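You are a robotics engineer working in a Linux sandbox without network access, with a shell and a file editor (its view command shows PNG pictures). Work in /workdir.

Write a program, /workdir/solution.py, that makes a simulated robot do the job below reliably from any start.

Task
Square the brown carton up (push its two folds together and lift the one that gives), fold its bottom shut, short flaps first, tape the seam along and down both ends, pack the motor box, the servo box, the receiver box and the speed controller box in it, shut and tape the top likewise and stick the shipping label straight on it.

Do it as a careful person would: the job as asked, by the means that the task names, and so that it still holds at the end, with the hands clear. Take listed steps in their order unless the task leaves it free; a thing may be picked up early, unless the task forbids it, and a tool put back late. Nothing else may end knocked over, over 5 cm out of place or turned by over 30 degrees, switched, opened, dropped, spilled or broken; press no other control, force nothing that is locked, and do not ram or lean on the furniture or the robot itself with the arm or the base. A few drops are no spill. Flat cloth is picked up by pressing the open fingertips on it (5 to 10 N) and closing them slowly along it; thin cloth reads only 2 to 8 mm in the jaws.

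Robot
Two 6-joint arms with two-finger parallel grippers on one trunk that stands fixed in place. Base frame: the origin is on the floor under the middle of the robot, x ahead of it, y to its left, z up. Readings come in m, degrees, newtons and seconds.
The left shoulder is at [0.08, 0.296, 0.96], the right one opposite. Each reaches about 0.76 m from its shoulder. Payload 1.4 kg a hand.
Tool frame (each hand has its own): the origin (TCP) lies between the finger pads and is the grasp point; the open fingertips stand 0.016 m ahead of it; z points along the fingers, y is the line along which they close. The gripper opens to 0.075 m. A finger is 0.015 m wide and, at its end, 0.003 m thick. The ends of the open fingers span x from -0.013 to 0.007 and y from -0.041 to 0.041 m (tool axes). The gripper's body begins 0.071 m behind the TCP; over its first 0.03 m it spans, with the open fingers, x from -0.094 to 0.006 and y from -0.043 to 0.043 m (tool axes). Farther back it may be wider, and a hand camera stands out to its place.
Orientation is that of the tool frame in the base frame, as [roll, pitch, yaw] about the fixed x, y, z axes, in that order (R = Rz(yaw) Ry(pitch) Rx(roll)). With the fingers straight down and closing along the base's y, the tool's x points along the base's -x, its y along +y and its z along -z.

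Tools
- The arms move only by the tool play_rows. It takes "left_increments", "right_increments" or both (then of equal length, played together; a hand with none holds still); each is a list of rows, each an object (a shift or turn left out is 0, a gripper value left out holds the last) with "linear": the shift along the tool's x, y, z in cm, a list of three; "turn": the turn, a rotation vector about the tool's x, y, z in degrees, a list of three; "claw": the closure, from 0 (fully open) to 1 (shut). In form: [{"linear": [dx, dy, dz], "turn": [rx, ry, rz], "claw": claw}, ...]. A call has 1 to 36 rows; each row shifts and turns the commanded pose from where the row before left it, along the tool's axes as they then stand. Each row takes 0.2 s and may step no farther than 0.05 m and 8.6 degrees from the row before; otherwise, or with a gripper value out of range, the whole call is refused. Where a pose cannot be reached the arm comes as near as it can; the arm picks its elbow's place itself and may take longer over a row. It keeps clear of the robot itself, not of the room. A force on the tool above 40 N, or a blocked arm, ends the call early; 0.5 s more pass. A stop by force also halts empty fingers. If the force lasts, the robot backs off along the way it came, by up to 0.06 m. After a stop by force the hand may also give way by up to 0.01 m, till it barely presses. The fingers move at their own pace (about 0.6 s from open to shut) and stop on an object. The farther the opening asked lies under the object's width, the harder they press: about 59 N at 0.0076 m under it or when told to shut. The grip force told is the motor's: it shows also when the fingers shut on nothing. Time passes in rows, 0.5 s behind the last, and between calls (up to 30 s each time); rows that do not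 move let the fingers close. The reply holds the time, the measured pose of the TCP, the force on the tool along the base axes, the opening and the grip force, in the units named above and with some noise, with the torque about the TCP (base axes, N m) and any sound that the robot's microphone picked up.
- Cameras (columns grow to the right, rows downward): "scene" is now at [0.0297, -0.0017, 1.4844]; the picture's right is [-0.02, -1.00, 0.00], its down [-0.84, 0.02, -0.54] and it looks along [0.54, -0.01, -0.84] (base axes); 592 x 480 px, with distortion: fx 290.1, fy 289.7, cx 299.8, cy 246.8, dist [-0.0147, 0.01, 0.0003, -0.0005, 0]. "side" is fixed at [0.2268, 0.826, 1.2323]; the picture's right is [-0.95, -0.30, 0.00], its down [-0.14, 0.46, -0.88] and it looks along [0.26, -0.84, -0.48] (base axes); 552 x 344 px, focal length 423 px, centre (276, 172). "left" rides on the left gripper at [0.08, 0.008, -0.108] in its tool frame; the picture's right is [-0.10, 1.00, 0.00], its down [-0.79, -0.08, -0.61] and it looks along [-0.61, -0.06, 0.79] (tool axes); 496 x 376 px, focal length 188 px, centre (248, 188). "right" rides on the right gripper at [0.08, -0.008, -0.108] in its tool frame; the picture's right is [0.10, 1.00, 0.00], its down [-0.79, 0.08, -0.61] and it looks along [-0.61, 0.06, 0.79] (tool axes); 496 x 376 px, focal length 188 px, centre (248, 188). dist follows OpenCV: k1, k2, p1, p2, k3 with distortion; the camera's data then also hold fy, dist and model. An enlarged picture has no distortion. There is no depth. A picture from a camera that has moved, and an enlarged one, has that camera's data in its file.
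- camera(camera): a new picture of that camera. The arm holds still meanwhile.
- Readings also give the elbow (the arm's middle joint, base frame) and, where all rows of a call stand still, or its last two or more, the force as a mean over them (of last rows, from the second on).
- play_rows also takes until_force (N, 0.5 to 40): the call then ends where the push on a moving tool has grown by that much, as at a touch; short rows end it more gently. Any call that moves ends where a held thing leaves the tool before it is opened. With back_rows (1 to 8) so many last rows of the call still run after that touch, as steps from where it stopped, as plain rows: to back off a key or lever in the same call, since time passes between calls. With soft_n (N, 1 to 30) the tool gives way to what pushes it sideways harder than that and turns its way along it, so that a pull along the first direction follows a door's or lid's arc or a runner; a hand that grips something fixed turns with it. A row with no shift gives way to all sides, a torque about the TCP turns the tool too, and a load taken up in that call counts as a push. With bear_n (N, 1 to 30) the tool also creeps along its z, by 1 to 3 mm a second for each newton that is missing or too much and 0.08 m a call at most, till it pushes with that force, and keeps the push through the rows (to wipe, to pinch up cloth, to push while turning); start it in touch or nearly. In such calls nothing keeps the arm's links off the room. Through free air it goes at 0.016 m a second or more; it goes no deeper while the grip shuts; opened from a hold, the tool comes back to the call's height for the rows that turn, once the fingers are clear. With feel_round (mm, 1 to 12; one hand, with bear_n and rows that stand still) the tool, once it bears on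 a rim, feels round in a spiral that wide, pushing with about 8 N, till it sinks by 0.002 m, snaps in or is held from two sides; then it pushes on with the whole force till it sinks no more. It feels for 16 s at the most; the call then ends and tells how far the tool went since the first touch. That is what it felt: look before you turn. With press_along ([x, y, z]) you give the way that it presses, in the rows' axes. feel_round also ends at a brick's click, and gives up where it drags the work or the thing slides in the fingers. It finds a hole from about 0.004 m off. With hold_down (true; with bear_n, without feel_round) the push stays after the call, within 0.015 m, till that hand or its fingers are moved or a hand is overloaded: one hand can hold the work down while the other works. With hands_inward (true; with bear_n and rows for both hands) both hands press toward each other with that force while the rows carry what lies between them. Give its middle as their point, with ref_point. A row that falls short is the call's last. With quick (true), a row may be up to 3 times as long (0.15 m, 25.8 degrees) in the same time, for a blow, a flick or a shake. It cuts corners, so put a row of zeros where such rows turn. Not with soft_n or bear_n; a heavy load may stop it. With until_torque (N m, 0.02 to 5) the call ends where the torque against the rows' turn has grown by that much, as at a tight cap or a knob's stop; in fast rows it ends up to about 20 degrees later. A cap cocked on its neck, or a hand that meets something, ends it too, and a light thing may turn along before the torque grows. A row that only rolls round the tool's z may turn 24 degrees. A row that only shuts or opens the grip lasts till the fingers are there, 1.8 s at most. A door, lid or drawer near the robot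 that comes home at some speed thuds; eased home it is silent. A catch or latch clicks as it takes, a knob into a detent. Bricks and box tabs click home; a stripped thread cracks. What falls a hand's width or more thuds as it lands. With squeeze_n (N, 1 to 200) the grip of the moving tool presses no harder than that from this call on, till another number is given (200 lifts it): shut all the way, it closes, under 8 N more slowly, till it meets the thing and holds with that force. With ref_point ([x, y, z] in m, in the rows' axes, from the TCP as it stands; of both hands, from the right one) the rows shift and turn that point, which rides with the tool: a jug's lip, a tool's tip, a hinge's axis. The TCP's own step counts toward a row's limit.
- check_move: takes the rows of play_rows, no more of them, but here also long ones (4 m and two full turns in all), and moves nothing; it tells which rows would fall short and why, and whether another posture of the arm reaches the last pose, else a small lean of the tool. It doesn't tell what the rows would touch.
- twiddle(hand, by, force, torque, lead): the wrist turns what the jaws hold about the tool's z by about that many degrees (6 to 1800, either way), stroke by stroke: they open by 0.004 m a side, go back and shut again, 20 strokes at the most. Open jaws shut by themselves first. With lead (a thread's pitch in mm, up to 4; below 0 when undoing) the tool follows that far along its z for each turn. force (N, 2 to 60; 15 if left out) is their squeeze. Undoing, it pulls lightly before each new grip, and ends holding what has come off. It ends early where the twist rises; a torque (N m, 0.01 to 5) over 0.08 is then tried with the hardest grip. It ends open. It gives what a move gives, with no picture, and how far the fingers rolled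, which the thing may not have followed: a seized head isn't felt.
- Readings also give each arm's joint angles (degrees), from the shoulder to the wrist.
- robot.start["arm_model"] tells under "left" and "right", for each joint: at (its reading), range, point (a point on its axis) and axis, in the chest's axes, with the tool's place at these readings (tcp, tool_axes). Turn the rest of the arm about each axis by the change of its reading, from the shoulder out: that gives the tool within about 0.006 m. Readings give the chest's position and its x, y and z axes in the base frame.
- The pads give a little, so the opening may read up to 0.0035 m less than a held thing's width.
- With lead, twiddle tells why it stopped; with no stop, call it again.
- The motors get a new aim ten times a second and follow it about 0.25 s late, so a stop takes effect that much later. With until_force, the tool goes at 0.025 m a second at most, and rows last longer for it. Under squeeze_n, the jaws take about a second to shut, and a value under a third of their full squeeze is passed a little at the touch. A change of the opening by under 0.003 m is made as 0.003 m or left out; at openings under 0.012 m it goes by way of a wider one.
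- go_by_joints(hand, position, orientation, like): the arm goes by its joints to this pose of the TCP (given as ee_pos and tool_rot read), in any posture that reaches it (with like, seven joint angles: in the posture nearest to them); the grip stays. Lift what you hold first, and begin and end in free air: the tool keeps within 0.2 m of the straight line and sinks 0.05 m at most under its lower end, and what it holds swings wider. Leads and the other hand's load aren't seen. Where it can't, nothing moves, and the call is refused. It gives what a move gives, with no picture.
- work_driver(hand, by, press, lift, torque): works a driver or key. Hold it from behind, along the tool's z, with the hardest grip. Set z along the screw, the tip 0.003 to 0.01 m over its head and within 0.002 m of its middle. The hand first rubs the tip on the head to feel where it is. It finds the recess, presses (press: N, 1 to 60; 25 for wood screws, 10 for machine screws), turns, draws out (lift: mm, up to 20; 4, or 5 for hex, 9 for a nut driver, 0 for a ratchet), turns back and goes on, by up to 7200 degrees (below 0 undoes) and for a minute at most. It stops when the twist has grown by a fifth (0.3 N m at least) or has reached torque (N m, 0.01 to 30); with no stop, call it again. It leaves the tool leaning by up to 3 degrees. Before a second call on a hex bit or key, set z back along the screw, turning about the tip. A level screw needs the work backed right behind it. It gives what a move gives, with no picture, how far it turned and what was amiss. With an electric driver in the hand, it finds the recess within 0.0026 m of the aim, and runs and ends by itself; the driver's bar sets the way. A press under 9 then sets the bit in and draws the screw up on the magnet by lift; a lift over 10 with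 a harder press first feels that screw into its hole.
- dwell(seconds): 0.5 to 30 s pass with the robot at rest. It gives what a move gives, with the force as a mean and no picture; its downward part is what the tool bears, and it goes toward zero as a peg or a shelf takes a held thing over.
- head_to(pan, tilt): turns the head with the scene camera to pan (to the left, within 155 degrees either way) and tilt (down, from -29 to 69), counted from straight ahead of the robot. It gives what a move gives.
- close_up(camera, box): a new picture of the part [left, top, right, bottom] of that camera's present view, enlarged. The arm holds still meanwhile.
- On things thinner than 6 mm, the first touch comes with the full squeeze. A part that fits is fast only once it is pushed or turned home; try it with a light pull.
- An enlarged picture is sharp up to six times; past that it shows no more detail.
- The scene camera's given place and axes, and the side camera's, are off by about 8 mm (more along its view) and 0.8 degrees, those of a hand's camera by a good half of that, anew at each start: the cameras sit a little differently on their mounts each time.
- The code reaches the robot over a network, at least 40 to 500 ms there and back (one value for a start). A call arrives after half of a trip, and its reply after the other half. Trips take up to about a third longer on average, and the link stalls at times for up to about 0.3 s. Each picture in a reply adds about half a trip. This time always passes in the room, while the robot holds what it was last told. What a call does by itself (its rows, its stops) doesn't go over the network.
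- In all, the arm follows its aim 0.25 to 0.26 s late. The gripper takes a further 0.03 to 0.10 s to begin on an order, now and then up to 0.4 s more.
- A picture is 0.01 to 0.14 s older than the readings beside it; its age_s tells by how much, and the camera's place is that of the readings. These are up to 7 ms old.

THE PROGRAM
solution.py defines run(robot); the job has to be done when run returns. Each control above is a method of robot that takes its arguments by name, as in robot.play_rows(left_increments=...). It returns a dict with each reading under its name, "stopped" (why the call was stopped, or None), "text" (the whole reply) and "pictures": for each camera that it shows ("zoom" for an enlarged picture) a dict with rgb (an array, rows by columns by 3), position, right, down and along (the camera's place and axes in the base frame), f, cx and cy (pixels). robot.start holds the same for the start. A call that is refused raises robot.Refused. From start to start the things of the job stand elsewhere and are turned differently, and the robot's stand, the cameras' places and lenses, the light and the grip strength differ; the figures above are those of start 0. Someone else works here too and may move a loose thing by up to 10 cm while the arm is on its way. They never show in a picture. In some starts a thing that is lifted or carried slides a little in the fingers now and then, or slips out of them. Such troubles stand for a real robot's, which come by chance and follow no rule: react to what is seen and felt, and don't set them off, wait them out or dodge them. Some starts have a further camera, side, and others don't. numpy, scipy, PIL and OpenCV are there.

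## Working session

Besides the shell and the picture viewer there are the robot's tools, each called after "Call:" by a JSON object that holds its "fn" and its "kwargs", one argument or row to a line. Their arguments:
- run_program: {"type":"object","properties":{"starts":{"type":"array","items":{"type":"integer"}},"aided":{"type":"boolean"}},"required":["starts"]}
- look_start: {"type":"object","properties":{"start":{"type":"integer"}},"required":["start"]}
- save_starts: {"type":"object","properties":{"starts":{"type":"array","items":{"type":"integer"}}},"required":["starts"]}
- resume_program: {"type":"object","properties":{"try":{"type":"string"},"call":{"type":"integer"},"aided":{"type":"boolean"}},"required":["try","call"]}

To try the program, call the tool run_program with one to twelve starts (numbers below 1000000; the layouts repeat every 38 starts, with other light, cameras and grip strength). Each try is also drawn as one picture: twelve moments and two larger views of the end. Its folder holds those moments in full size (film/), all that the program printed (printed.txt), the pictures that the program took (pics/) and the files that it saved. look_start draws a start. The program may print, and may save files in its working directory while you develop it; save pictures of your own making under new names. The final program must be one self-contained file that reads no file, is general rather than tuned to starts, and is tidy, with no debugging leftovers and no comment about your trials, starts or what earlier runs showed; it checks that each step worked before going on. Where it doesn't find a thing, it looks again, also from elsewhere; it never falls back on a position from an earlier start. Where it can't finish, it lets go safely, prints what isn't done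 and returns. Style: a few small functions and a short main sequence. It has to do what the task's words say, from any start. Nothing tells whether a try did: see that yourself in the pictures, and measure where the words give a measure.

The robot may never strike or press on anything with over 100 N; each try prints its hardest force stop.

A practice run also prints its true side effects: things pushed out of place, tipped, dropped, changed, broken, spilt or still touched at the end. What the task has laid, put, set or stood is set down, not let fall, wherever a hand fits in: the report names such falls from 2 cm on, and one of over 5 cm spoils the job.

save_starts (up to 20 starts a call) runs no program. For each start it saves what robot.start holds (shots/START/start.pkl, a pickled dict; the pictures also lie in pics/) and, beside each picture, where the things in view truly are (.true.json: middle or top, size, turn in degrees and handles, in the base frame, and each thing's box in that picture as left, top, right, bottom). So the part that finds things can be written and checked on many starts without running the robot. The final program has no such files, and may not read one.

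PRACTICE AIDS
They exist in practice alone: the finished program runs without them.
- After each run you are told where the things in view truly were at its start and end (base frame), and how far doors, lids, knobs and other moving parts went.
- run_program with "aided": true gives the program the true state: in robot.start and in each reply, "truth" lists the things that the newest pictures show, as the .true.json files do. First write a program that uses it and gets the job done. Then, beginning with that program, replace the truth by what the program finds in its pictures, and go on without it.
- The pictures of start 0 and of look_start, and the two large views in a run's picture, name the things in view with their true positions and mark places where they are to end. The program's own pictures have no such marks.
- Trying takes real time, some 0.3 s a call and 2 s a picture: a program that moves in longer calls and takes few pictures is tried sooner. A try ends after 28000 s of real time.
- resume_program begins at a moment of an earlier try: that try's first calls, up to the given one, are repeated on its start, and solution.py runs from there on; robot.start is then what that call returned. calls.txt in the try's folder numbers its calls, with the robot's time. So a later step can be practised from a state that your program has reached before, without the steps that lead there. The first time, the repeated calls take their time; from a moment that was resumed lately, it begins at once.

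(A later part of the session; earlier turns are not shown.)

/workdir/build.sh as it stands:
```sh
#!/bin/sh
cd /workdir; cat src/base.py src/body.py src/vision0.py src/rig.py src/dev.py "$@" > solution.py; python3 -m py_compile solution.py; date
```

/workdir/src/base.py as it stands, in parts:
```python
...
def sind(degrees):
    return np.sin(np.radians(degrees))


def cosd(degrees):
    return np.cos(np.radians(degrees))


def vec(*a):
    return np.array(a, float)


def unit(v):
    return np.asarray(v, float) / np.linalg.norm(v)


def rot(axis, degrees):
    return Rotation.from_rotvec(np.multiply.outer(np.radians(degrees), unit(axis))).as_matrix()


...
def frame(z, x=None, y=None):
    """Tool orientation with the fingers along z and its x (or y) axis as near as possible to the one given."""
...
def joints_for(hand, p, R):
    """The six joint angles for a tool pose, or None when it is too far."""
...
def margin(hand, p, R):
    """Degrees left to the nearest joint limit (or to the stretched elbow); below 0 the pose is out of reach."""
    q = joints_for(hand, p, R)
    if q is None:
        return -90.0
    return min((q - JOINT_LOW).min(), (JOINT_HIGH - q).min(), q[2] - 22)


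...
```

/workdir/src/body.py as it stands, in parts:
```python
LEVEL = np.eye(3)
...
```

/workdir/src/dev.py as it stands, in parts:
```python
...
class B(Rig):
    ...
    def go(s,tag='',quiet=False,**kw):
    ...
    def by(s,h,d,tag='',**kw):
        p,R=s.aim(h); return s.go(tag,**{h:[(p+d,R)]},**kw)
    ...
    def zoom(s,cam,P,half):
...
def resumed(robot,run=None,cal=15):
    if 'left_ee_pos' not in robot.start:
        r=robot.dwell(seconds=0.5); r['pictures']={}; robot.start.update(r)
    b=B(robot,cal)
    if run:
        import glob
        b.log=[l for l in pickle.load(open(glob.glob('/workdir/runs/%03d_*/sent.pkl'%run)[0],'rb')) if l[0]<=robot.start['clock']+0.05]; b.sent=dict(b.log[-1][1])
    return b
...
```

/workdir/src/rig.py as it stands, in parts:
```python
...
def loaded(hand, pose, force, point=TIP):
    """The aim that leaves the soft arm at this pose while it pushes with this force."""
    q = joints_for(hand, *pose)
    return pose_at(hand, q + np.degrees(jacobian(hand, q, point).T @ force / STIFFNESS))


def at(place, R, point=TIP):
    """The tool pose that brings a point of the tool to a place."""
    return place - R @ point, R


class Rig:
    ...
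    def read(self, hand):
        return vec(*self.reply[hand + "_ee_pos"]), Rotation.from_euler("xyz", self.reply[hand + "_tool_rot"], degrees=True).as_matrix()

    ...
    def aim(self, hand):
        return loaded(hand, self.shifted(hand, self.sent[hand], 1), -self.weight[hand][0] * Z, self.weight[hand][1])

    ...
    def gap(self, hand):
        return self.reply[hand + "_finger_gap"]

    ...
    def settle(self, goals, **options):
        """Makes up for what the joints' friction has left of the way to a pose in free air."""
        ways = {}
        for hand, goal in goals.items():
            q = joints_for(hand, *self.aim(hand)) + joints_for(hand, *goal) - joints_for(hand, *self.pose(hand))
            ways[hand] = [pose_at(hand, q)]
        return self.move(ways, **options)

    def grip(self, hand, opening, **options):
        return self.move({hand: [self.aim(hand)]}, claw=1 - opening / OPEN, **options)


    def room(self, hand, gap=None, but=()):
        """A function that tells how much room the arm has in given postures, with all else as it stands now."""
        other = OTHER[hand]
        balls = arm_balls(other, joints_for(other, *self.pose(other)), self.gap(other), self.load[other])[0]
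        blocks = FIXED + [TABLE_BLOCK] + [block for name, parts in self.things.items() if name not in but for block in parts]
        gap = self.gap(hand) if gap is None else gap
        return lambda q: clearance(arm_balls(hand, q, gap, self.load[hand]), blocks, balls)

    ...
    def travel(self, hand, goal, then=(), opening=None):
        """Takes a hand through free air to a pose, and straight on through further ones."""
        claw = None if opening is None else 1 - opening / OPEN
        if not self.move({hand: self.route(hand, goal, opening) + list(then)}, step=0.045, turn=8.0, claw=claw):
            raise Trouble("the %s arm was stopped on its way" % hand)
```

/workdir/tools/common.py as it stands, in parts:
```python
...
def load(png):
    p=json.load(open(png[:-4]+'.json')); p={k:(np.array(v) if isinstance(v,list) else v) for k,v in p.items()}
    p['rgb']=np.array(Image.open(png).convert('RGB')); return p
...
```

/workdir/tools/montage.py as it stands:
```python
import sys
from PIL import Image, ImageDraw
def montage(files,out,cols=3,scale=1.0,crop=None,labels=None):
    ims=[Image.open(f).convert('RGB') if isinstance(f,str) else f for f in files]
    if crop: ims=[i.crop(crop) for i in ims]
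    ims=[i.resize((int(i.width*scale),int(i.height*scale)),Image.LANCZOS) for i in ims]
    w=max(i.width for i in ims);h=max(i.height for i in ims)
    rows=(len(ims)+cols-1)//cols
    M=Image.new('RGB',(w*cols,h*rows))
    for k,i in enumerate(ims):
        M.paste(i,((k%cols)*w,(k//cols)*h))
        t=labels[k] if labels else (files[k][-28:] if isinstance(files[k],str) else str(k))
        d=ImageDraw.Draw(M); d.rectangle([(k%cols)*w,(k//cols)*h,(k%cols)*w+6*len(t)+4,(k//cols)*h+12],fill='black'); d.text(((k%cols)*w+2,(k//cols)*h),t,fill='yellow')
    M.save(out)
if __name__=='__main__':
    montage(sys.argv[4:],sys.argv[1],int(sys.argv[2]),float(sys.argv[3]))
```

View /workdir/v/b.png

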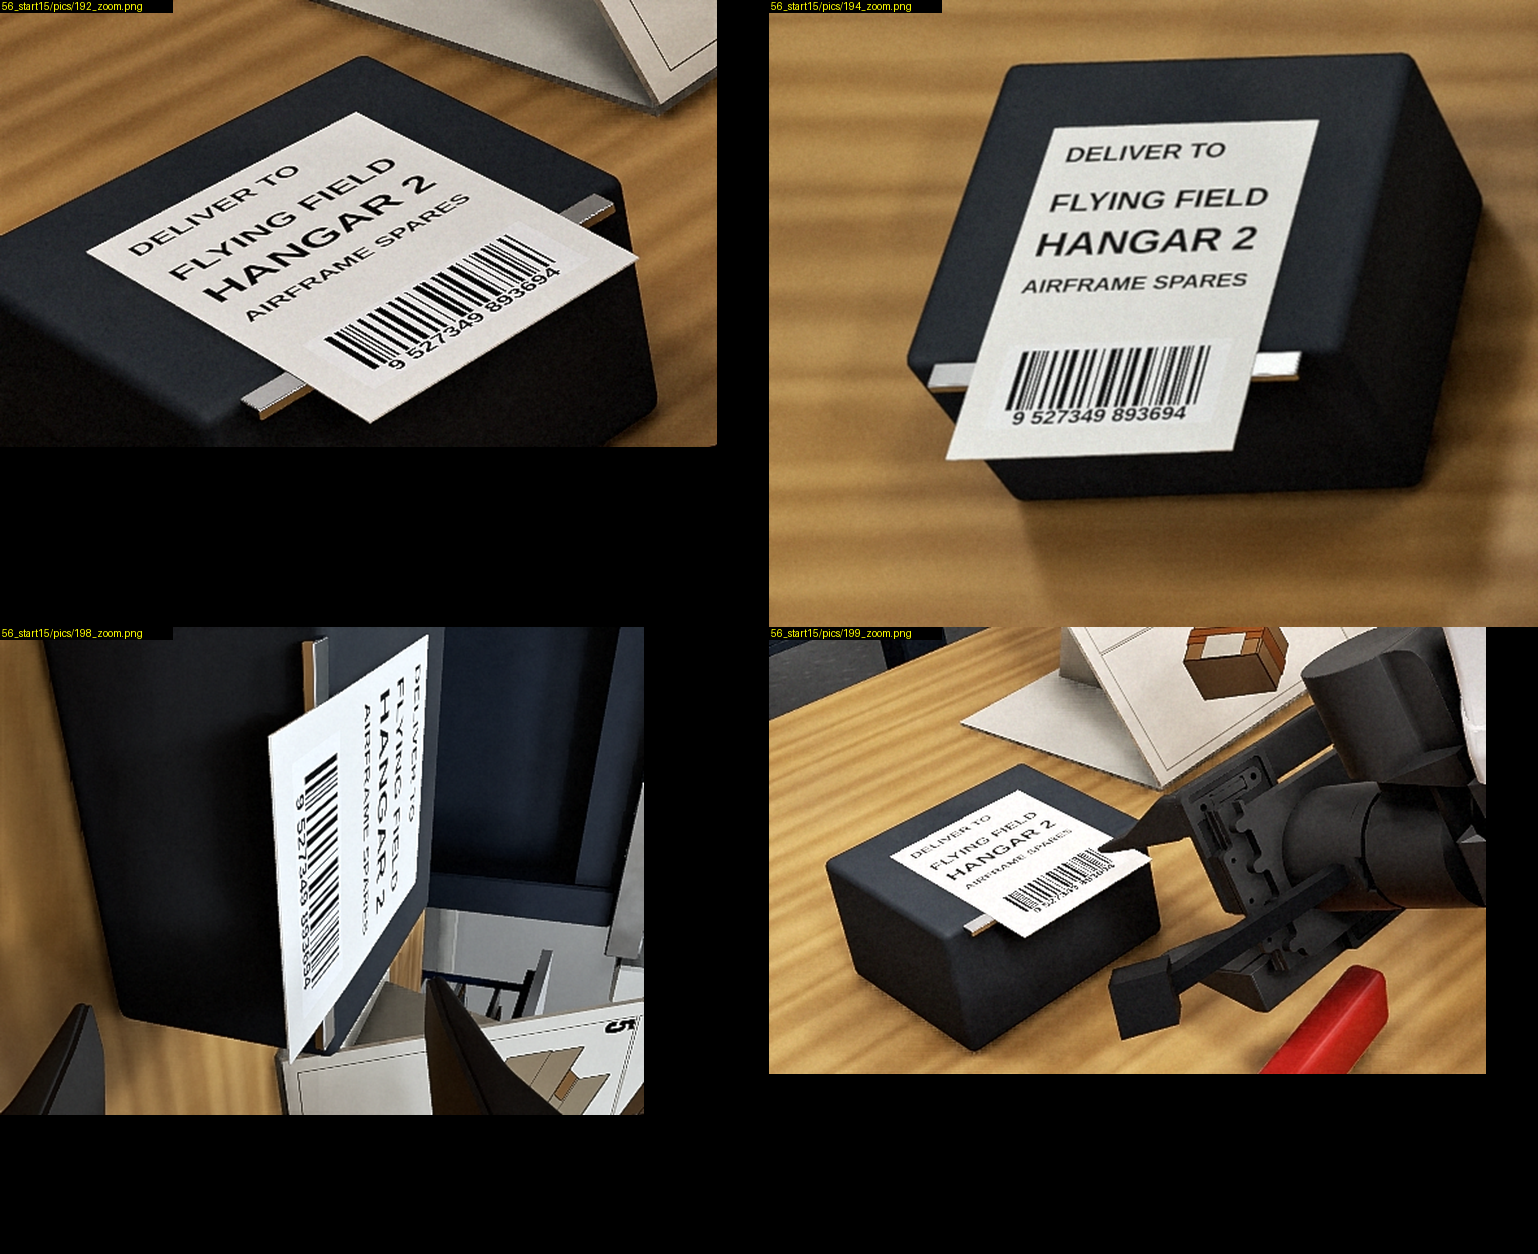

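```bash
cd /workdir; cat tools/truth.py | head -20; cat > tools/k10.py <<'EOF'
exec(open('/workdir/tools/common.py').read())
def T(i):
    d={}
    for f in glob.glob(f'/workdir/shots/{i}/pics/*.true.json'):
        j=json.load(open(f)); j=j if isinstance(j,list) else j.get('things',j)
        for t in j: d[t['name']]=t
    return d
for i in range(38):
    t=T(i); l=t.get('shipping label'); g=t.get('red tape gun'); f=t.get('label feeder'); c=t.get('brown carton')
    print(i,l and (l['centre'][:2],l['yaw']),g and (g['centre'][:2],g['yaw']),f and f['centre'][:2],c and (c['centre'][:2],c['yaw']))
EOF
python3 tools/k10.py
```

```text
import json
def truth(i):
    T={}
    for c in ['scene','left','right','side']:
        try:
            for t in json.load(open(f'/workdir/shots/{i}/pics/000_{c}.true.json'))['things']: T[t['name']]=t
        except FileNotFoundError: pass
    return T
0 ([0.557, 0.403], -95.0) None None ([0.41, 0.22], -4.0)
1 ([0.672, 0.355], -110.0) ([0.561, 0.572], 22.0) None ([0.482, 0.095], -60.0)
2 ([0.514, 0.271], -90.0) None [0.54, 0.271] None
3 ([0.576, 0.314], -93.0) None None ([0.387, 0.126], -92.0)
4 ([0.58, 0.413], -105.0) None None ([0.496, 0.144], -124.0)
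5 ([0.51, 0.38], -90.0) None [0.536, 0.38] ([0.375, 0.185], -90.0)
6 ([0.519, 0.319], -106.0) None None None
7 ([0.52, 0.274], -93.0) ([0.527, 0.456], 16.0) [0.546, 0.273] ([0.526, -0.014], -93.0)
8 ([0.543, 0.324], -90.0) None [0.569, 0.324] ([0.464, 0.112], -74.0)
9 ([0.581, 0.342], -70.0) None None None
10 ([0.56, 0.33], -90.0) ([0.459, 0.484], 10.0) [0.586, 0.33] None
11 ([0.546, 0.378], -92.0) None None ([0.484, 0.187], -83.0)
12 ([0.61, 0.48], -90.0) None None ([0.475, 0.285], -90.0)
13 ([0.563, 0.313], -94.0) ([0.514, 0.502], 13.0) None ([0.443, 0.134], -88.0)
14 ([0.544, 0.407], -91.0) ([0.48, 0.601], 23.0) [0.57, 0.406] ([0.48, 0.169], -85.0)
15 ([0.555, 0.377], -91.0) None None ([0.373, 0.127], -94.0)
16 ([0.56, 0.48], -90.0) None None ([0.425, 0.285], -90.0)
17 ([0.588, 0.27], -89.0) ([0.518, 0.459], -8.0) [0.614, 0.271] ([0.473, 0.007], -80.0)
18 ([0.505, 0.312], -104.0) None [0.53, 0.306] None
19 ([0.61, 0.33], -90.0) None None ([0.475, 0.135], -90.0)
20 ([0.554, 0.314], -94.0) None None ([0.411, 0.139], -104.0)
21 ([0.454, 0.422], -86.0) None [0.479, 0.424] ([0.424, 0.228], -75.0)
22 ([0.639, 0.317], -92.0) ([0.571, 0.482], 8.0) None None
23 ([0.581, 0.42], -99.0) None None ([0.438, 0.256], -95.0)
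24 ([0.554, 0.423], -92.0) None [0.58, 0.422] None
25 ([0.526, 0.415], -88.0) None None ([0.408, 0.253], -91.0)
26 ([0.61, 0.33], -90.0) ([0.509, 0.484], 10.0) None None
27 ([0.569, 0.401], -91.0) None None ([0.509, 0.205], -105.0)
28 ([0.56, 0.33], -90.0) None [0.586, 0.33] None
29 ([0.61, 0.43], -90.0) None None ([0.475, 0.235], -90.0)
30 ([0.605, 0.372], -102.0) None None ([0.498, 0.152], -107.0)
31 ([0.683, 0.368], -84.0) None None ([0.537, 0.28], -72.0)
32 ([0.66, 0.33], -90.0) ([0.559, 0.484], 10.0) None None
33 ([0.66, 0.43], -90.0) None None ([0.525, 0.235], -90.0)
34 ([0.52, 0.426], -91.0) None None ([0.362, 0.258], -71.0)
35 ([0.61, 0.43], -90.0) None None ([0.475, 0.235], -90.0)
36 ([0.626, 0.315], -87.0) None None ([0.42, 0.129], -74.0)
37 ([0.529, 0.313], -101.0) None None None
```

```bash
cd /workdir; cat > exp/e32.py <<'EOF'
def lab(b,cam,P,half=0.12):
    b.zoom(cam,P,half); print('   label',[(t['centre'],t['yaw'],t['tilt']) for t in b.last['truth'] if t['name']=='shipping label'])
def run(robot):
    b=resumed(robot,56)
    b.things['gun']=[(vec(0.332,0.463,0.749),rot(Z,102),vec(0.155,0.065,0.03))]
    b.things['feeder']=[(vec(0.581,0.376,0.757),LEVEL,vec(0.06,0.06,0.038))]
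    L=vec(0.555,0.377,0.795); G=L+vec(-0.057+0.002,-0.01,0)
    best=[]
    for az in range(-60,61,10):
      for pit in (5,10,15):
        for fl in (1,-1):
            R=frame(rot(Z,az)@vec(cosd(pit),0,-sind(pit)),y=fl*Z); m=min(margin('left',G,R),margin('left',G-0.03*R[:,2],R))
            if m>0: best.append((round(m),az,pit,fl,round(1000*b.room('left',0.03)(joints_for('left',G,R))[0])))
    print(sorted(best))
    az,pit,fl=30,10,-1
    R=frame(rot(Z,az)@vec(cosd(pit),0,-sind(pit)),y=fl*Z); print(R)
    b.grip('left',0.03)
    b.travel('left',(G-0.04*R[:,2]+0.04*Z,R),[(G-0.04*R[:,2],R)]); b.settle({'left':(G-0.04*R[:,2],R)}); b.go('in',left=[(G,R)],step=0.01); lab(b,'side',L)
    b.grip('left',0); print(b.gap('left')); lab(b,'side',L)
    b.by('left',0.01*Z,'up',step=0.005); lab(b,'side',L)
    b.by('left',0.02*Z-0.02*X,'up',step=0.005); lab(b,'side',L)
    b.by('left',0.06*Z-0.02*X,'up',step=0.01); lab(b,'side',L,0.2); lab(b,'left',L+0.09*Z-0.04*X)
EOF
./build.sh exp/lib1.py exp/e32.py; tail -1 runs/056*/calls.txt
```

```text
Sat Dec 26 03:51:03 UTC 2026
157 352.6 s close_up
```

Call:
{"fn": "resume_program", "kwargs": {
  "try": "runs/056_start15",
  "call": 157,
  "aided": true
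}}

```text
start 15: the program crashed; ended at 354 s after 1 calls; force stops 0; side effects: none; picture: runs/057_start15/film.png
truly, at the start (base frame, m): brown carton middle [0.373, 0.127, 0.722], turned -94.0 degrees; motor box middle [0.569, -0.27, 0.739], turned -101.0 degrees; brown carton inside top [0.328, 0.13, 0.798], turned -94.0 degrees; servo box middle [0.447, -0.374, 0.735], turned 75.0 degrees; receiver box middle [0.429, -0.224, 0.732], turned 34.0 degrees; speed controller box middle [0.54, -0.132, 0.734], turned -75.0 degrees; shipping label middle [0.555, 0.377, 0.795], turned -91.0 degrees; brown carton left wall middle [0.375, 0.157, 0.728], turned to 2.0 degrees (shut 90.0, open 0.0); brown carton left bottom flap middle [0.29, 0.162, 0.728], turned to 0.0 degrees (shut 90.0, open 0.0); brown carton front bottom flap middle [0.284, 0.133, 0.722], turned to 0.0 degrees (shut 90.0, open 0.0); brown carton left top flap middle [0.46, 0.152, 0.728], turned to 0.0 degrees (shut 90.0, open 0.0); brown carton front top flap middle [0.462, 0.122, 0.722], turned to 0.0 degrees (shut 90.0, open 0.0); brown carton back wall middle [0.364, -0.022, 0.731], turned to 178.0 degrees (shut 90.0, open 0.0); brown carton back bottom flap middle [0.275, -0.017, 0.731], turned to 0.0 degrees (shut 90.0, open 0.0); brown carton back top flap middle [0.452, -0.028, 0.731], turned to 0.0 degrees (shut 90.0, open 0.0); brown carton right wall middle [0.362, -0.053, 0.724], turned to 2.0 degrees (shut 90.0, open 0.0)
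truly, at the end (base frame, m): brown carton middle [0.361, 0.115, 0.846], turned -144.0 degrees; motor box middle [0.569, -0.27, 0.739], turned -101.0 degrees; brown carton inside top [0.406, 0.053, 0.891], turned -144.0 degrees; servo box middle [0.447, -0.374, 0.735], turned 75.0 degrees; receiver box middle [0.429, -0.224, 0.732], turned 34.0 degrees; speed controller box middle [0.54, -0.132, 0.734], turned -75.0 degrees; shipping label middle [0.555, 0.377, 0.795], turned -91.0 degrees; label feeder middle [0.581, 0.376, 0.757], turned -91.0 degrees; red tape gun middle [0.326, 0.461, 0.749], turned 102.0 degrees; brown carton left wall middle [0.49, 0.114, 0.846], turned to 87.6 degrees (shut 90.0, open 0.0); brown carton front top flap middle [0.361, 0.115, 0.758], turned to -0.4 degrees (shut 90.0, open 0.0); brown carton right wall middle [0.317, -0.012, 0.846], turned to 87.6 degrees (shut 90.0, open 0.0); brown carton right bottom flap middle [0.349, 0.01, 0.893], turned to 90.2 degrees (shut 90.0, open 0.0); brown carton left bottom flap middle [0.458, 0.093, 0.893], turned to 90.0 degrees (shut 90.0, open 0.0); brown carton front bottom flap middle [0.383, 0.084, 0.897], turned to 90.3 degrees (shut 90.0, open 0.0); brown carton right top flap middle [0.317, -0.012, 0.762], turned to -0.0 degrees (shut 90.0, open 0.0)
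truly, parts that move: brown carton left wall turns from 90 (shut) to 0 (open) degrees: 2 at the start, 2 to 87.6 on the way, 87.6 at the end; brown carton left bottom flap turns from 90 (shut) to 0 (open) degrees: 0 at the start, 0 to 90 on the way, 90 at the end; brown carton front bottom flap turns from 90 (shut) to 0 (open) degrees: 0 at the start, 0 to 90.3 on the way, 90.3 at the end; brown carton left top flap turns from 90 (shut) to 0 (open) degrees: 0 at the start, 0 to 0 on the way, 0 at the end; brown carton front top flap turns from 90 (shut) to 0 (open) degrees: 0 at the start, -0.4 to 0 on the way, -0.4 at the end; brown carton back wall turns from 90 (shut) to 0 (open) degrees: 178 at the start, 92.4 to 178 on the way, 92.4 at the end; brown carton back bottom flap turns from 90 (shut) to 0 (open) degrees: 0 at the start, 0 to 90.3 on the way, 90.3 at the end; brown carton back top flap turns from 90 (shut) to 0 (open) degrees: 0 at the start, 0 to 1.6 on the way, 1.6 at the end
[(1, -40, 10, 1, -14), (2, -30, 5, -1, -4), (3, -20, 10, -1, -7), (3, -10, 15, -1, -6), (4, 50, 15, -1, -6), (5, -50, 5, -1, 6), (6, 30, 15, 1, 0), (6, 40, 10, 1, 8), (6, 50, 5, 1, 6), (7, -30, 15, 1, -6), (8, -60, 10, -1, -2), (9, -50, 10, -1, 8), (11, 60, 5, 1, 6), (13, -60, 15, -1, -1), (13, -40, 5, -1, 0), (14, -50, 15, -1, 9), (14, 60, 10, 1, 7), (15, -20, 15, -1, -3), (16, -40, 10, -1, 8), (16, -30, 10, -1, 3), (18, 60, 15, 1, 7), (19, -40, 15, -1, 9), (19, 40, 15, 1, 9), (20, 50, 10, 1, 8), (25, 50, 15, 1, 9), (28, -30, 15, -1, 6)]
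[[ 0.5    -0.1504  0.8529]
 [-0.866  -0.0868  0.4924]
 [ 0.     -0.9848 -0.1736]]
Traceback (most recent call last):
  File "solution.py", line 574, in run
    b.travel('left',(G-0.04*R[:,2]+0.04*Z,R),[(G-0.04*R[:,2],R)]); b.settle({'left':(G-0.04*R[:,2],R)}); b.go('in',left=[(G,R)],step=0.01); lab(b,'side',L)
    ~~~~~~~~^^^^^^^^^^^^^^^^^^^^^^^^^^^^^^^^^^^^^^^^^^^^^^^^^^^^^
  File "solution.py", line 387, in travel
    if not self.move({hand: self.route(hand, goal, opening) + list(then)}, step=0.045, turn=8.0, claw=claw):
                            ~~~~~~~~~~^^^^^^^^^^^^^^^^^^^^^
  File "solution.py", line 380, in route
    raise Trouble("the %s hand cannot reach" % hand)
<run_path>.Trouble: the left hand cannot reach
```

```bash
cd /workdir; python3 tools/montage.py v/b.png 3 0.95 $(ls runs/057*/pics/*zoom.png | tail -6)
```

```text
(no output)
```

View /workdir/v/b.png

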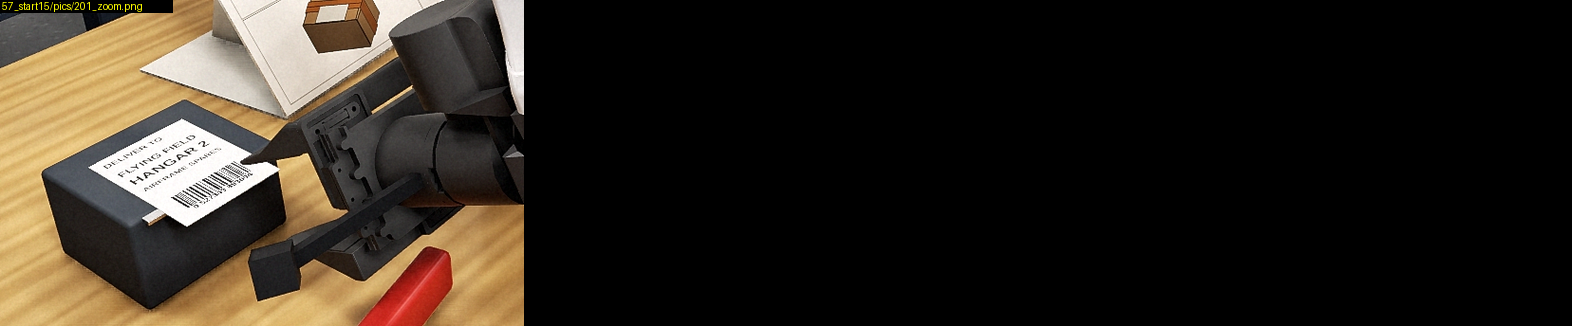

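```bash
cd /workdir; sed -i 's/az,pit,fl=30,10,-1/az,pit,fl=-40,10,-1/; s/-0.057+0.002,-0.01,0/-0.057+0.003,0.012,0/; s/^    print(sorted(best))//' exp/e32.py; ./build.sh exp/lib1.py exp/e32.py
```

```text
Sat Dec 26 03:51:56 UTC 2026
```

Call:
{"fn": "resume_program", "kwargs": {
  "try": "runs/056_start15",
  "call": 157,
  "aided": true
}}

```text
start 15: the program ran to its end; ended at 375 s after 16 calls; force stops 0; side effects: spares label is still touched; picture: runs/058_start15/film.png
truly, at the start (base frame, m): brown carton middle [0.373, 0.127, 0.722], turned -94.0 degrees; motor box middle [0.569, -0.27, 0.739], turned -101.0 degrees; brown carton inside top [0.328, 0.13, 0.798], turned -94.0 degrees; servo box middle [0.447, -0.374, 0.735], turned 75.0 degrees; receiver box middle [0.429, -0.224, 0.732], turned 34.0 degrees; speed controller box middle [0.54, -0.132, 0.734], turned -75.0 degrees; shipping label middle [0.555, 0.377, 0.795], turned -91.0 degrees; brown carton left wall middle [0.375, 0.157, 0.728], turned to 2.0 degrees (shut 90.0, open 0.0); brown carton left bottom flap middle [0.29, 0.162, 0.728], turned to 0.0 degrees (shut 90.0, open 0.0); brown carton front bottom flap middle [0.284, 0.133, 0.722], turned to 0.0 degrees (shut 90.0, open 0.0); brown carton left top flap middle [0.46, 0.152, 0.728], turned to 0.0 degrees (shut 90.0, open 0.0); brown carton front top flap middle [0.462, 0.122, 0.722], turned to 0.0 degrees (shut 90.0, open 0.0); brown carton back wall middle [0.364, -0.022, 0.731], turned to 178.0 degrees (shut 90.0, open 0.0); brown carton back bottom flap middle [0.275, -0.017, 0.731], turned to 0.0 degrees (shut 90.0, open 0.0); brown carton back top flap middle [0.452, -0.028, 0.731], turned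 to 0.0 degrees (shut 90.0, open 0.0); brown carton right wall middle [0.362, -0.053, 0.724], turned to 2.0 degrees (shut 90.0, open 0.0)
truly, at the end (base frame, m): brown carton middle [0.361, 0.115, 0.846], turned -144.0 degrees; motor box middle [0.569, -0.27, 0.739], turned -101.0 degrees; brown carton inside top [0.406, 0.053, 0.891], turned -144.0 degrees; servo box middle [0.447, -0.374, 0.735], turned 75.0 degrees; receiver box middle [0.429, -0.224, 0.732], turned 34.0 degrees; speed controller box middle [0.54, -0.132, 0.734], turned -75.0 degrees; shipping label middle [0.512, 0.377, 0.863], turned -92.0 degrees; label feeder middle [0.581, 0.376, 0.757], turned -91.0 degrees; red tape gun middle [0.326, 0.461, 0.749], turned 102.0 degrees; brown carton left wall middle [0.49, 0.114, 0.846], turned to 87.6 degrees (shut 90.0, open 0.0); brown carton right wall middle [0.317, -0.012, 0.846], turned to 87.6 degrees (shut 90.0, open 0.0); brown carton right bottom flap middle [0.349, 0.01, 0.893], turned to 90.2 degrees (shut 90.0, open 0.0); brown carton left bottom flap middle [0.458, 0.093, 0.893], turned to 90.0 degrees (shut 90.0, open 0.0); brown carton left top flap middle [0.489, 0.113, 0.762], turned to 1.1 degrees (shut 90.0, open 0.0); brown carton front bottom flap middle [0.383, 0.084, 0.897], turned to 90.3 degrees (shut 90.0, open 0.0); brown carton front top flap middle [0.361, 0.115, 0.758], turned to -0.4 degrees (shut 90.0, open 0.0)
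truly, parts that move: brown carton left wall turns from 90 (shut) to 0 (open) degrees: 2 at the start, 2 to 87.6 on the way, 87.6 at the end; brown carton left bottom flap turns from 90 (shut) to 0 (open) degrees: 0 at the start, 0 to 90 on the way, 90 at the end; brown carton front bottom flap turns from 90 (shut) to 0 (open) degrees: 0 at the start, 0 to 90.3 on the way, 90.3 at the end; brown carton left top flap turns from 90 (shut) to 0 (open) degrees: 0 at the start, 0 to 1.1 on the way, 1.1 at the end; brown carton front top flap turns from 90 (shut) to 0 (open) degrees: 0 at the start, -0.4 to 0 on the way, -0.4 at the end; brown carton back wall turns from 90 (shut) to 0 (open) degrees: 178 at the start, 178 to 178 on the way, 178 at the end; brown carton back bottom flap turns from 90 (shut) to 0 (open) degrees: 0 at the start, 0 to 90.3 on the way, 90.3 at the end; brown carton back top flap turns from 90 (shut) to 0 (open) degrees: 0 at the start, 0 to 0 on the way, 0 at the end
[[-0.6428 -0.133   0.7544]
 [-0.766   0.1116 -0.633 ]
 [ 0.     -0.9848 -0.1736]]
in l t=364.4 at [0.5003 0.3908 0.794 ] err [-0.7  1.8 -1. ] rot [-0.4 -0.1  0.1] F [-3.8, 0.2, 3.3] gap 0.0298 
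   label [([0.555, 0.377, 0.795], -91.0, 0)]
0.0003
   label [([0.556, 0.376, 0.799], -92.0, 5)]
up l t=368.3 at [0.5005 0.3911 0.8038] err [-0.5  2.1 -1.2] rot [-0.9  0.  -0.2] F [-0.4, -0.3, -2.4] gap 0.0003 
   label [([0.555, 0.376, 0.801], -92.0, 6)]
up l t=370.8 at [0.4814 0.3912 0.8237] err [ 0.4  2.2 -1.3] rot [-0.3  0.1  0.1] F [3.4, 0.3, -4.9] gap 0.0003 
   label [([0.535, 0.376, 0.811], -92.0, 17)]
up l t=373.5 at [0.4612 0.3919 0.8826] err [ 0.2  2.9 -2.4] rot [-0.3  0.3  0.1] F [2.6, 0.7, -3.7] gap 0.0003 
   label [([0.512, 0.377, 0.863], -92.0, 24)]
   label [([0.512, 0.377, 0.863], -92.0, 24)]
```

```bash
cd /workdir; python3 tools/montage.py v/b.png 3 0.95 $(ls runs/058*/pics/*zoom.png | tail -6); tail -1 runs/058*/calls.txt
```

```text
173 374.8 s close_up
```

View /workdir/v/b.png

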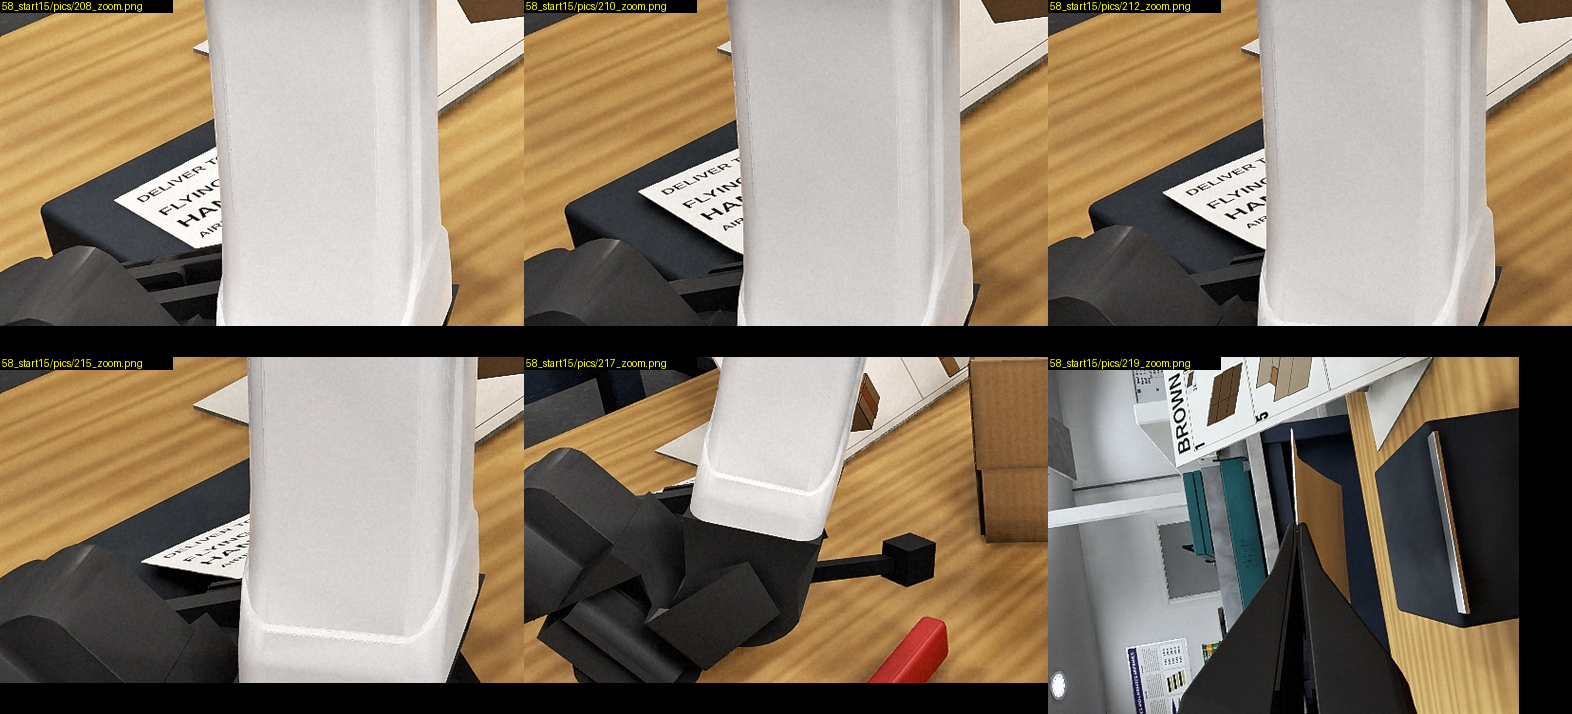

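```bash
cd /workdir; cat > exp/e33.py <<'EOF'
def lab(b,cam,P,half=0.12):
    b.zoom(cam,P,half); print('   label',[(t['centre'],t['yaw'],t['tilt']) for t in b.last['truth'] if t['name']=='shipping label'])
def run(robot):
    b=resumed(robot,58)
    b.things['gun']=[(vec(0.332,0.463,0.749),rot(Z,102),vec(0.155,0.065,0.03))]
    b.things['feeder']=[(vec(0.581,0.376,0.757),LEVEL,vec(0.06,0.06,0.038))]
    top=vec(0.403,0.051,0.899); s=rot(Z,36)@X; n=np.cross(s,Z)
    b.things['carton']=[(top-0.09*Z,rot(Z,36),vec(0.109,0.079,0.09))]
    R=rot(Z,37)@frame(rot(Z,-40)@vec(cosd(10),0,-sind(10)),y=-Z)
    L=top-0.035*s-0.02*n; G=L-0.054*s-0.012*n+0.012*Z
    print(joints_for('left',G,R),joints_for('left',G-0.04*R[:,2],R),b.room('left')(joints_for('left',G,R)))
    b.travel('left',(G+0.07*Z,R)); b.settle({'left':(G+0.07*Z,R)}); lab(b,'side',top,0.15)
    b.go('down',left=[(G+0.035*Z,R)],step=0.01); lab(b,'side',top,0.15)
    b.go('down',left=[(G,R)],step=0.01); lab(b,'side',top,0.15)
    Rr=frame(-Z*cosd(40)-n*sind(40),x=n); 
    Pr=lambda d,z,f=0: loaded('right',at(L+d*s+z*Z,Rr),-f*Z)
    b.travel('right',Pr(0.035,0.04),opening=0.0); b.go('press',right=[Pr(0.035,0.005),Pr(0.035,0.002,6)],step=0.01); lab(b,'side',top,0.15)
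    b.grip('left',0.012); lab(b,'side',top,0.15)
    b.by('left',-0.04*unit(R[:,2]*vec(1,1,0)),'out',step=0.005); lab(b,'side',top,0.15)
    b.by('left',0.05*Z-0.08*n,'out',step=0.02)
    b.go('wipe',right=[Pr(-0.045,0.002,6)],step=0.01); lab(b,'side',top,0.15)
    b.go('up',right=[Pr(-0.045,0.04),(Pr(-0.045,0.06)[0]+0.12*n,Rr)],step=0.02); lab(b,'side',top,0.15); lab(b,'scene',top,0.15)
EOF
./build.sh exp/lib1.py exp/e33.py
```

```text
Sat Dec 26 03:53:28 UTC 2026
```

Call:
{"fn": "resume_program", "kwargs": {
  "try": "runs/058_start15",
  "call": 173,
  "aided": true
}}

```text
start 15: the program crashed; ended at 387 s after 8 calls; force stops 0; side effects: spares label is still touched; picture: runs/059_start15/film.png
truly, at the start (base frame, m): brown carton middle [0.373, 0.127, 0.722], turned -94.0 degrees; motor box middle [0.569, -0.27, 0.739], turned -101.0 degrees; brown carton inside top [0.328, 0.13, 0.798], turned -94.0 degrees; servo box middle [0.447, -0.374, 0.735], turned 75.0 degrees; receiver box middle [0.429, -0.224, 0.732], turned 34.0 degrees; speed controller box middle [0.54, -0.132, 0.734], turned -75.0 degrees; shipping label middle [0.555, 0.377, 0.795], turned -91.0 degrees; brown carton left wall middle [0.375, 0.157, 0.728], turned to 2.0 degrees (shut 90.0, open 0.0); brown carton left bottom flap middle [0.29, 0.162, 0.728], turned to 0.0 degrees (shut 90.0, open 0.0); brown carton front bottom flap middle [0.284, 0.133, 0.722], turned to 0.0 degrees (shut 90.0, open 0.0); brown carton left top flap middle [0.46, 0.152, 0.728], turned to 0.0 degrees (shut 90.0, open 0.0); brown carton front top flap middle [0.462, 0.122, 0.722], turned to 0.0 degrees (shut 90.0, open 0.0); brown carton back wall middle [0.364, -0.022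, 0.731], turned to 178.0 degrees (shut 90.0, open 0.0); brown carton back bottom flap middle [0.275, -0.017, 0.731], turned to 0.0 degrees (shut 90.0, open 0.0); brown carton back top flap middle [0.452, -0.028, 0.731], turned to 0.0 degrees (shut 90.0, open 0.0); brown carton right wall middle [0.362, -0.053, 0.724], turned to 2.0 degrees (shut 90.0, open 0.0)
truly, at the end (base frame, m): brown carton middle [0.361, 0.115, 0.846], turned -144.0 degrees; motor box middle [0.569, -0.27, 0.739], turned -101.0 degrees; brown carton inside top [0.406, 0.053, 0.891], turned -144.0 degrees; servo box middle [0.447, -0.374, 0.735], turned 75.0 degrees; receiver box middle [0.429, -0.224, 0.732], turned 34.0 degrees; speed controller box middle [0.54, -0.132, 0.734], turned -75.0 degrees; shipping label middle [0.363, 0.057, 0.906], turned -55.0 degrees; brown carton right bottom flap middle [0.349, 0.01, 0.893], turned to 90.1 degrees (shut 90.0, open 0.0); brown carton right wall middle [0.317, -0.012, 0.846], turned to 87.6 degrees (shut 90.0, open 0.0); brown carton front bottom flap middle [0.383, 0.084, 0.897], turned to 90.3 degrees (shut 90.0, open 0.0); brown carton back bottom flap middle [0.424, 0.018, 0.897], turned to 90.3 degrees (shut 90.0, open 0.0); brown carton right top flap middle [0.317, -0.012, 0.762], turned to -0.0 degrees (shut 90.0, open 0.0); brown carton back wall middle [0.446, -0.013, 0.846], turned to 92.4 degrees (shut 90.0, open 0.0); brown carton left bottom flap middle [0.458, 0.093, 0.893], turned to 90.0 degrees (shut 90.0, open 0.0); brown carton front top flap middle [0.361, 0.115, 0.758], turned to -0.4 degrees (shut 90.0, open 0.0); brown carton back top flap middle [0.446, -0.012, 0.758], turned to 1.6 degrees (shut 90.0, open 0.0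)
truly, parts that move: brown carton left wall turns from 90 (shut) to 0 (open) degrees: 2 at the start, 2 to 87.6 on the way, 87.6 at the end; brown carton left bottom flap turns from 90 (shut) to 0 (open) degrees: 0 at the start, 0 to 90 on the way, 90 at the end; brown carton front bottom flap turns from 90 (shut) to 0 (open) degrees: 0 at the start, 0 to 90.3 on the way, 90.3 at the end; brown carton left top flap turns from 90 (shut) to 0 (open) degrees: 0 at the start, 0 to 1.1 on the way, 1.1 at the end; brown carton front top flap turns from 90 (shut) to 0 (open) degrees: 0 at the start, -0.4 to 0 on the way, -0.4 at the end; brown carton back wall turns from 90 (shut) to 0 (open) degrees: 178 at the start, 92.4 to 178 on the way, 92.4 at the end; brown carton back bottom flap turns from 90 (shut) to 0 (open) degrees: 0 at the start, 0 to 90.3 on the way, 90.3 at the end; brown carton back top flap turns from 90 (shut) to 0 (open) degrees: 0 at the start, 0 to 1.6 on the way, 1.6 at the end
[ 67.806   18.2898 159.4692 -65.2587 153.0149 110.2602] [ 76.8483  10.4848 160.8425 -48.9584 161.0736 120.9464] [0.0003]
   label [([0.36, 0.054, 0.96], -55.0, 24)]
down l t=384.2 at [0.313  0.0265 0.9463] err [0.8 1.9 0.3] rot [-0.  -0.1  0.5] F [-0.9, 0.4, 2.6] gap 0.0003 
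   label [([0.359, 0.055, 0.926], -55.0, 24)]
down l t=386.3 at [0.3126 0.0269 0.9106] err [ 0.4  2.4 -0.4] rot [-0.1 -0.1  0.5] F [-1.8, -0.5, 3.9] gap 0.0003 
   label [([0.363, 0.057, 0.906], -55.0, 8)]
Traceback (most recent call last):
  File "solution.py", line 573, in run
    b.travel('right',Pr(0.035,0.04),opening=0.0); b.go('press',right=[Pr(0.035,0.005),Pr(0.035,0.002,6)],step=0.01); lab(b,'side',top,0.15)
    ~~~~~~~~^^^^^^^^^^^^^^^^^^^^^^^^^^^^^^^^^^^^
  File "solution.py", line 387, in travel
    if not self.move({hand: self.route(hand, goal, opening) + list(then)}, step=0.045, turn=8.0, claw=claw):
                            ~~~~~~~~~~^^^^^^^^^^^^^^^^^^^^^
  File "solution.py", line 380, in route
    raise Trouble("the %s hand cannot reach" % hand)
<run_path>.Trouble: the right hand cannot reach
```

```bash
cd /workdir; python3 tools/montage.py v/b.png 3 0.95 $(ls runs/059*/pics/*zoom.png | tail -9); tail -1 runs/059*/calls.txt
```

```text
181 386.6 s close_up
```

View /workdir/v/b.png

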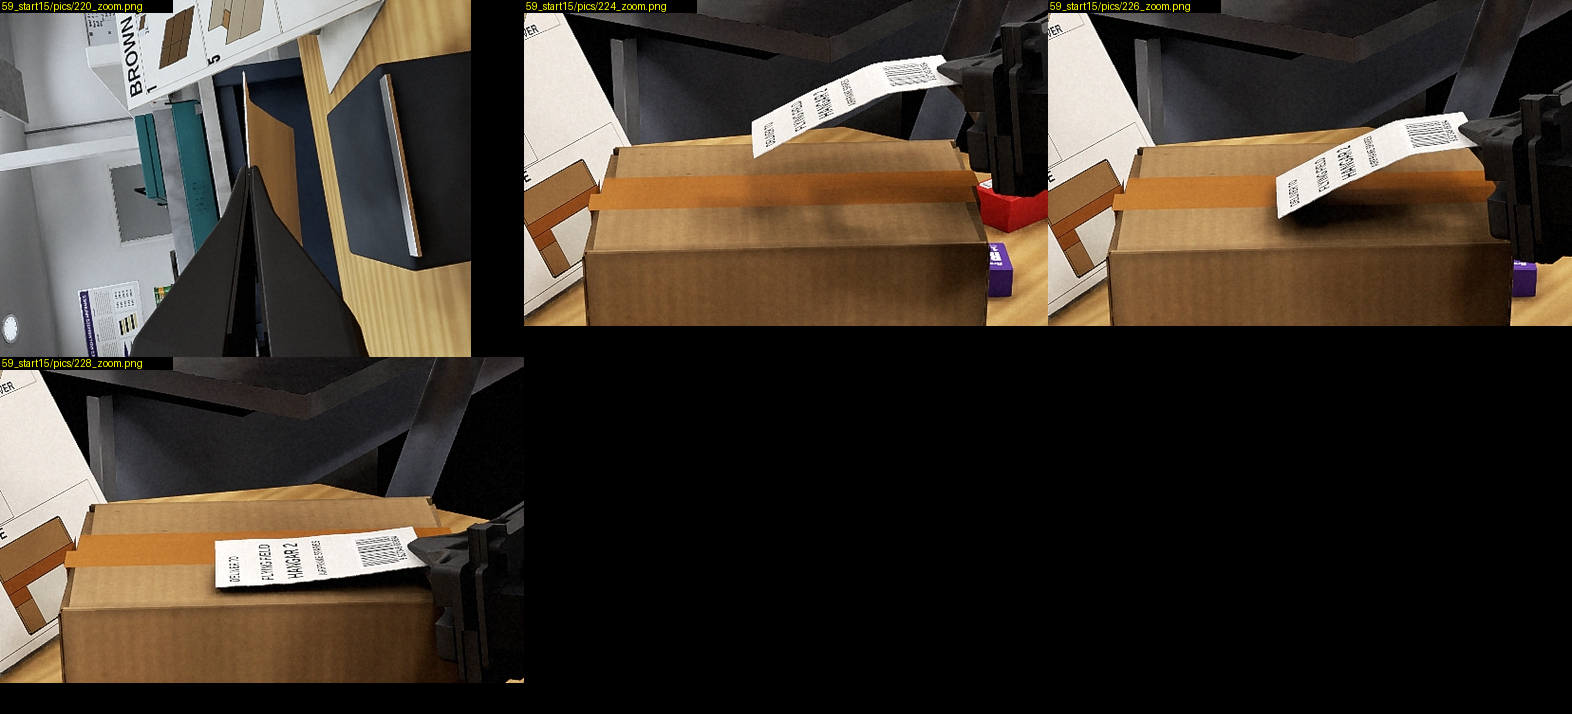

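```bash
cd /workdir; cat > exp/e33.py <<'EOF'
def lab(b,cam,P,half=0.12):
    b.zoom(cam,P,half); print('   label',[(t['centre'],t['yaw'],t['tilt']) for t in b.last['truth'] if t['name']=='shipping label'])
def run(robot):
    b=resumed(robot,59)
    top=vec(0.403,0.051,0.899); s=rot(Z,36)@X; n=np.cross(s,Z)
    b.things['carton']=[(top-0.09*Z,rot(Z,36),vec(0.109,0.079,0.09))]
    R=b.aim('left')[1]
    L=top-0.035*s-0.02*n
    lean=rot(Z,-105)@s; Rr=frame(-Z*cosd(50)-sind(50)*lean,x=lean)
    Pr=lambda d,z,f=0: loaded('right',at(L+d*s+z*Z,Rr),-f*Z)
    b.travel('right',Pr(0.035,0.04),opening=0.0); b.go('press',right=[Pr(0.035,0.005),Pr(0.035,0.002,6)],step=0.01); lab(b,'side',top,0.15)
    b.go('up',right=[Pr(0.035,0.03)],step=0.01); lab(b,'side',top,0.15)
    b.grip('left',0.012); lab(b,'side',top,0.15)
    b.by('left',-0.02*s,'out',step=0.005); lab(b,'side',top,0.15)
    b.by('left',-0.02*s,'out',step=0.005); lab(b,'side',top,0.15)
    b.by('left',0.05*Z-0.12*n,'out',step=0.02)
    b.go('wipe',right=[Pr(0.035,0.002,6),Pr(-0.045,0.002,6)],step=0.01); lab(b,'scene',top,0.15)
    b.go('up',right=[Pr(-0.045,0.04),(Pr(-0.045,0.06)[0]+0.12*n,Rr)],step=0.02); b.by('left',-0.1*n); lab(b,'side',top,0.15); lab(b,'scene',top,0.15); lab(b,'scene',vec(0.70,0.0,0.8),0.16)
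EOF
./build.sh exp/lib1.py exp/e33.py
```

```text
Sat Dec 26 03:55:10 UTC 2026
```

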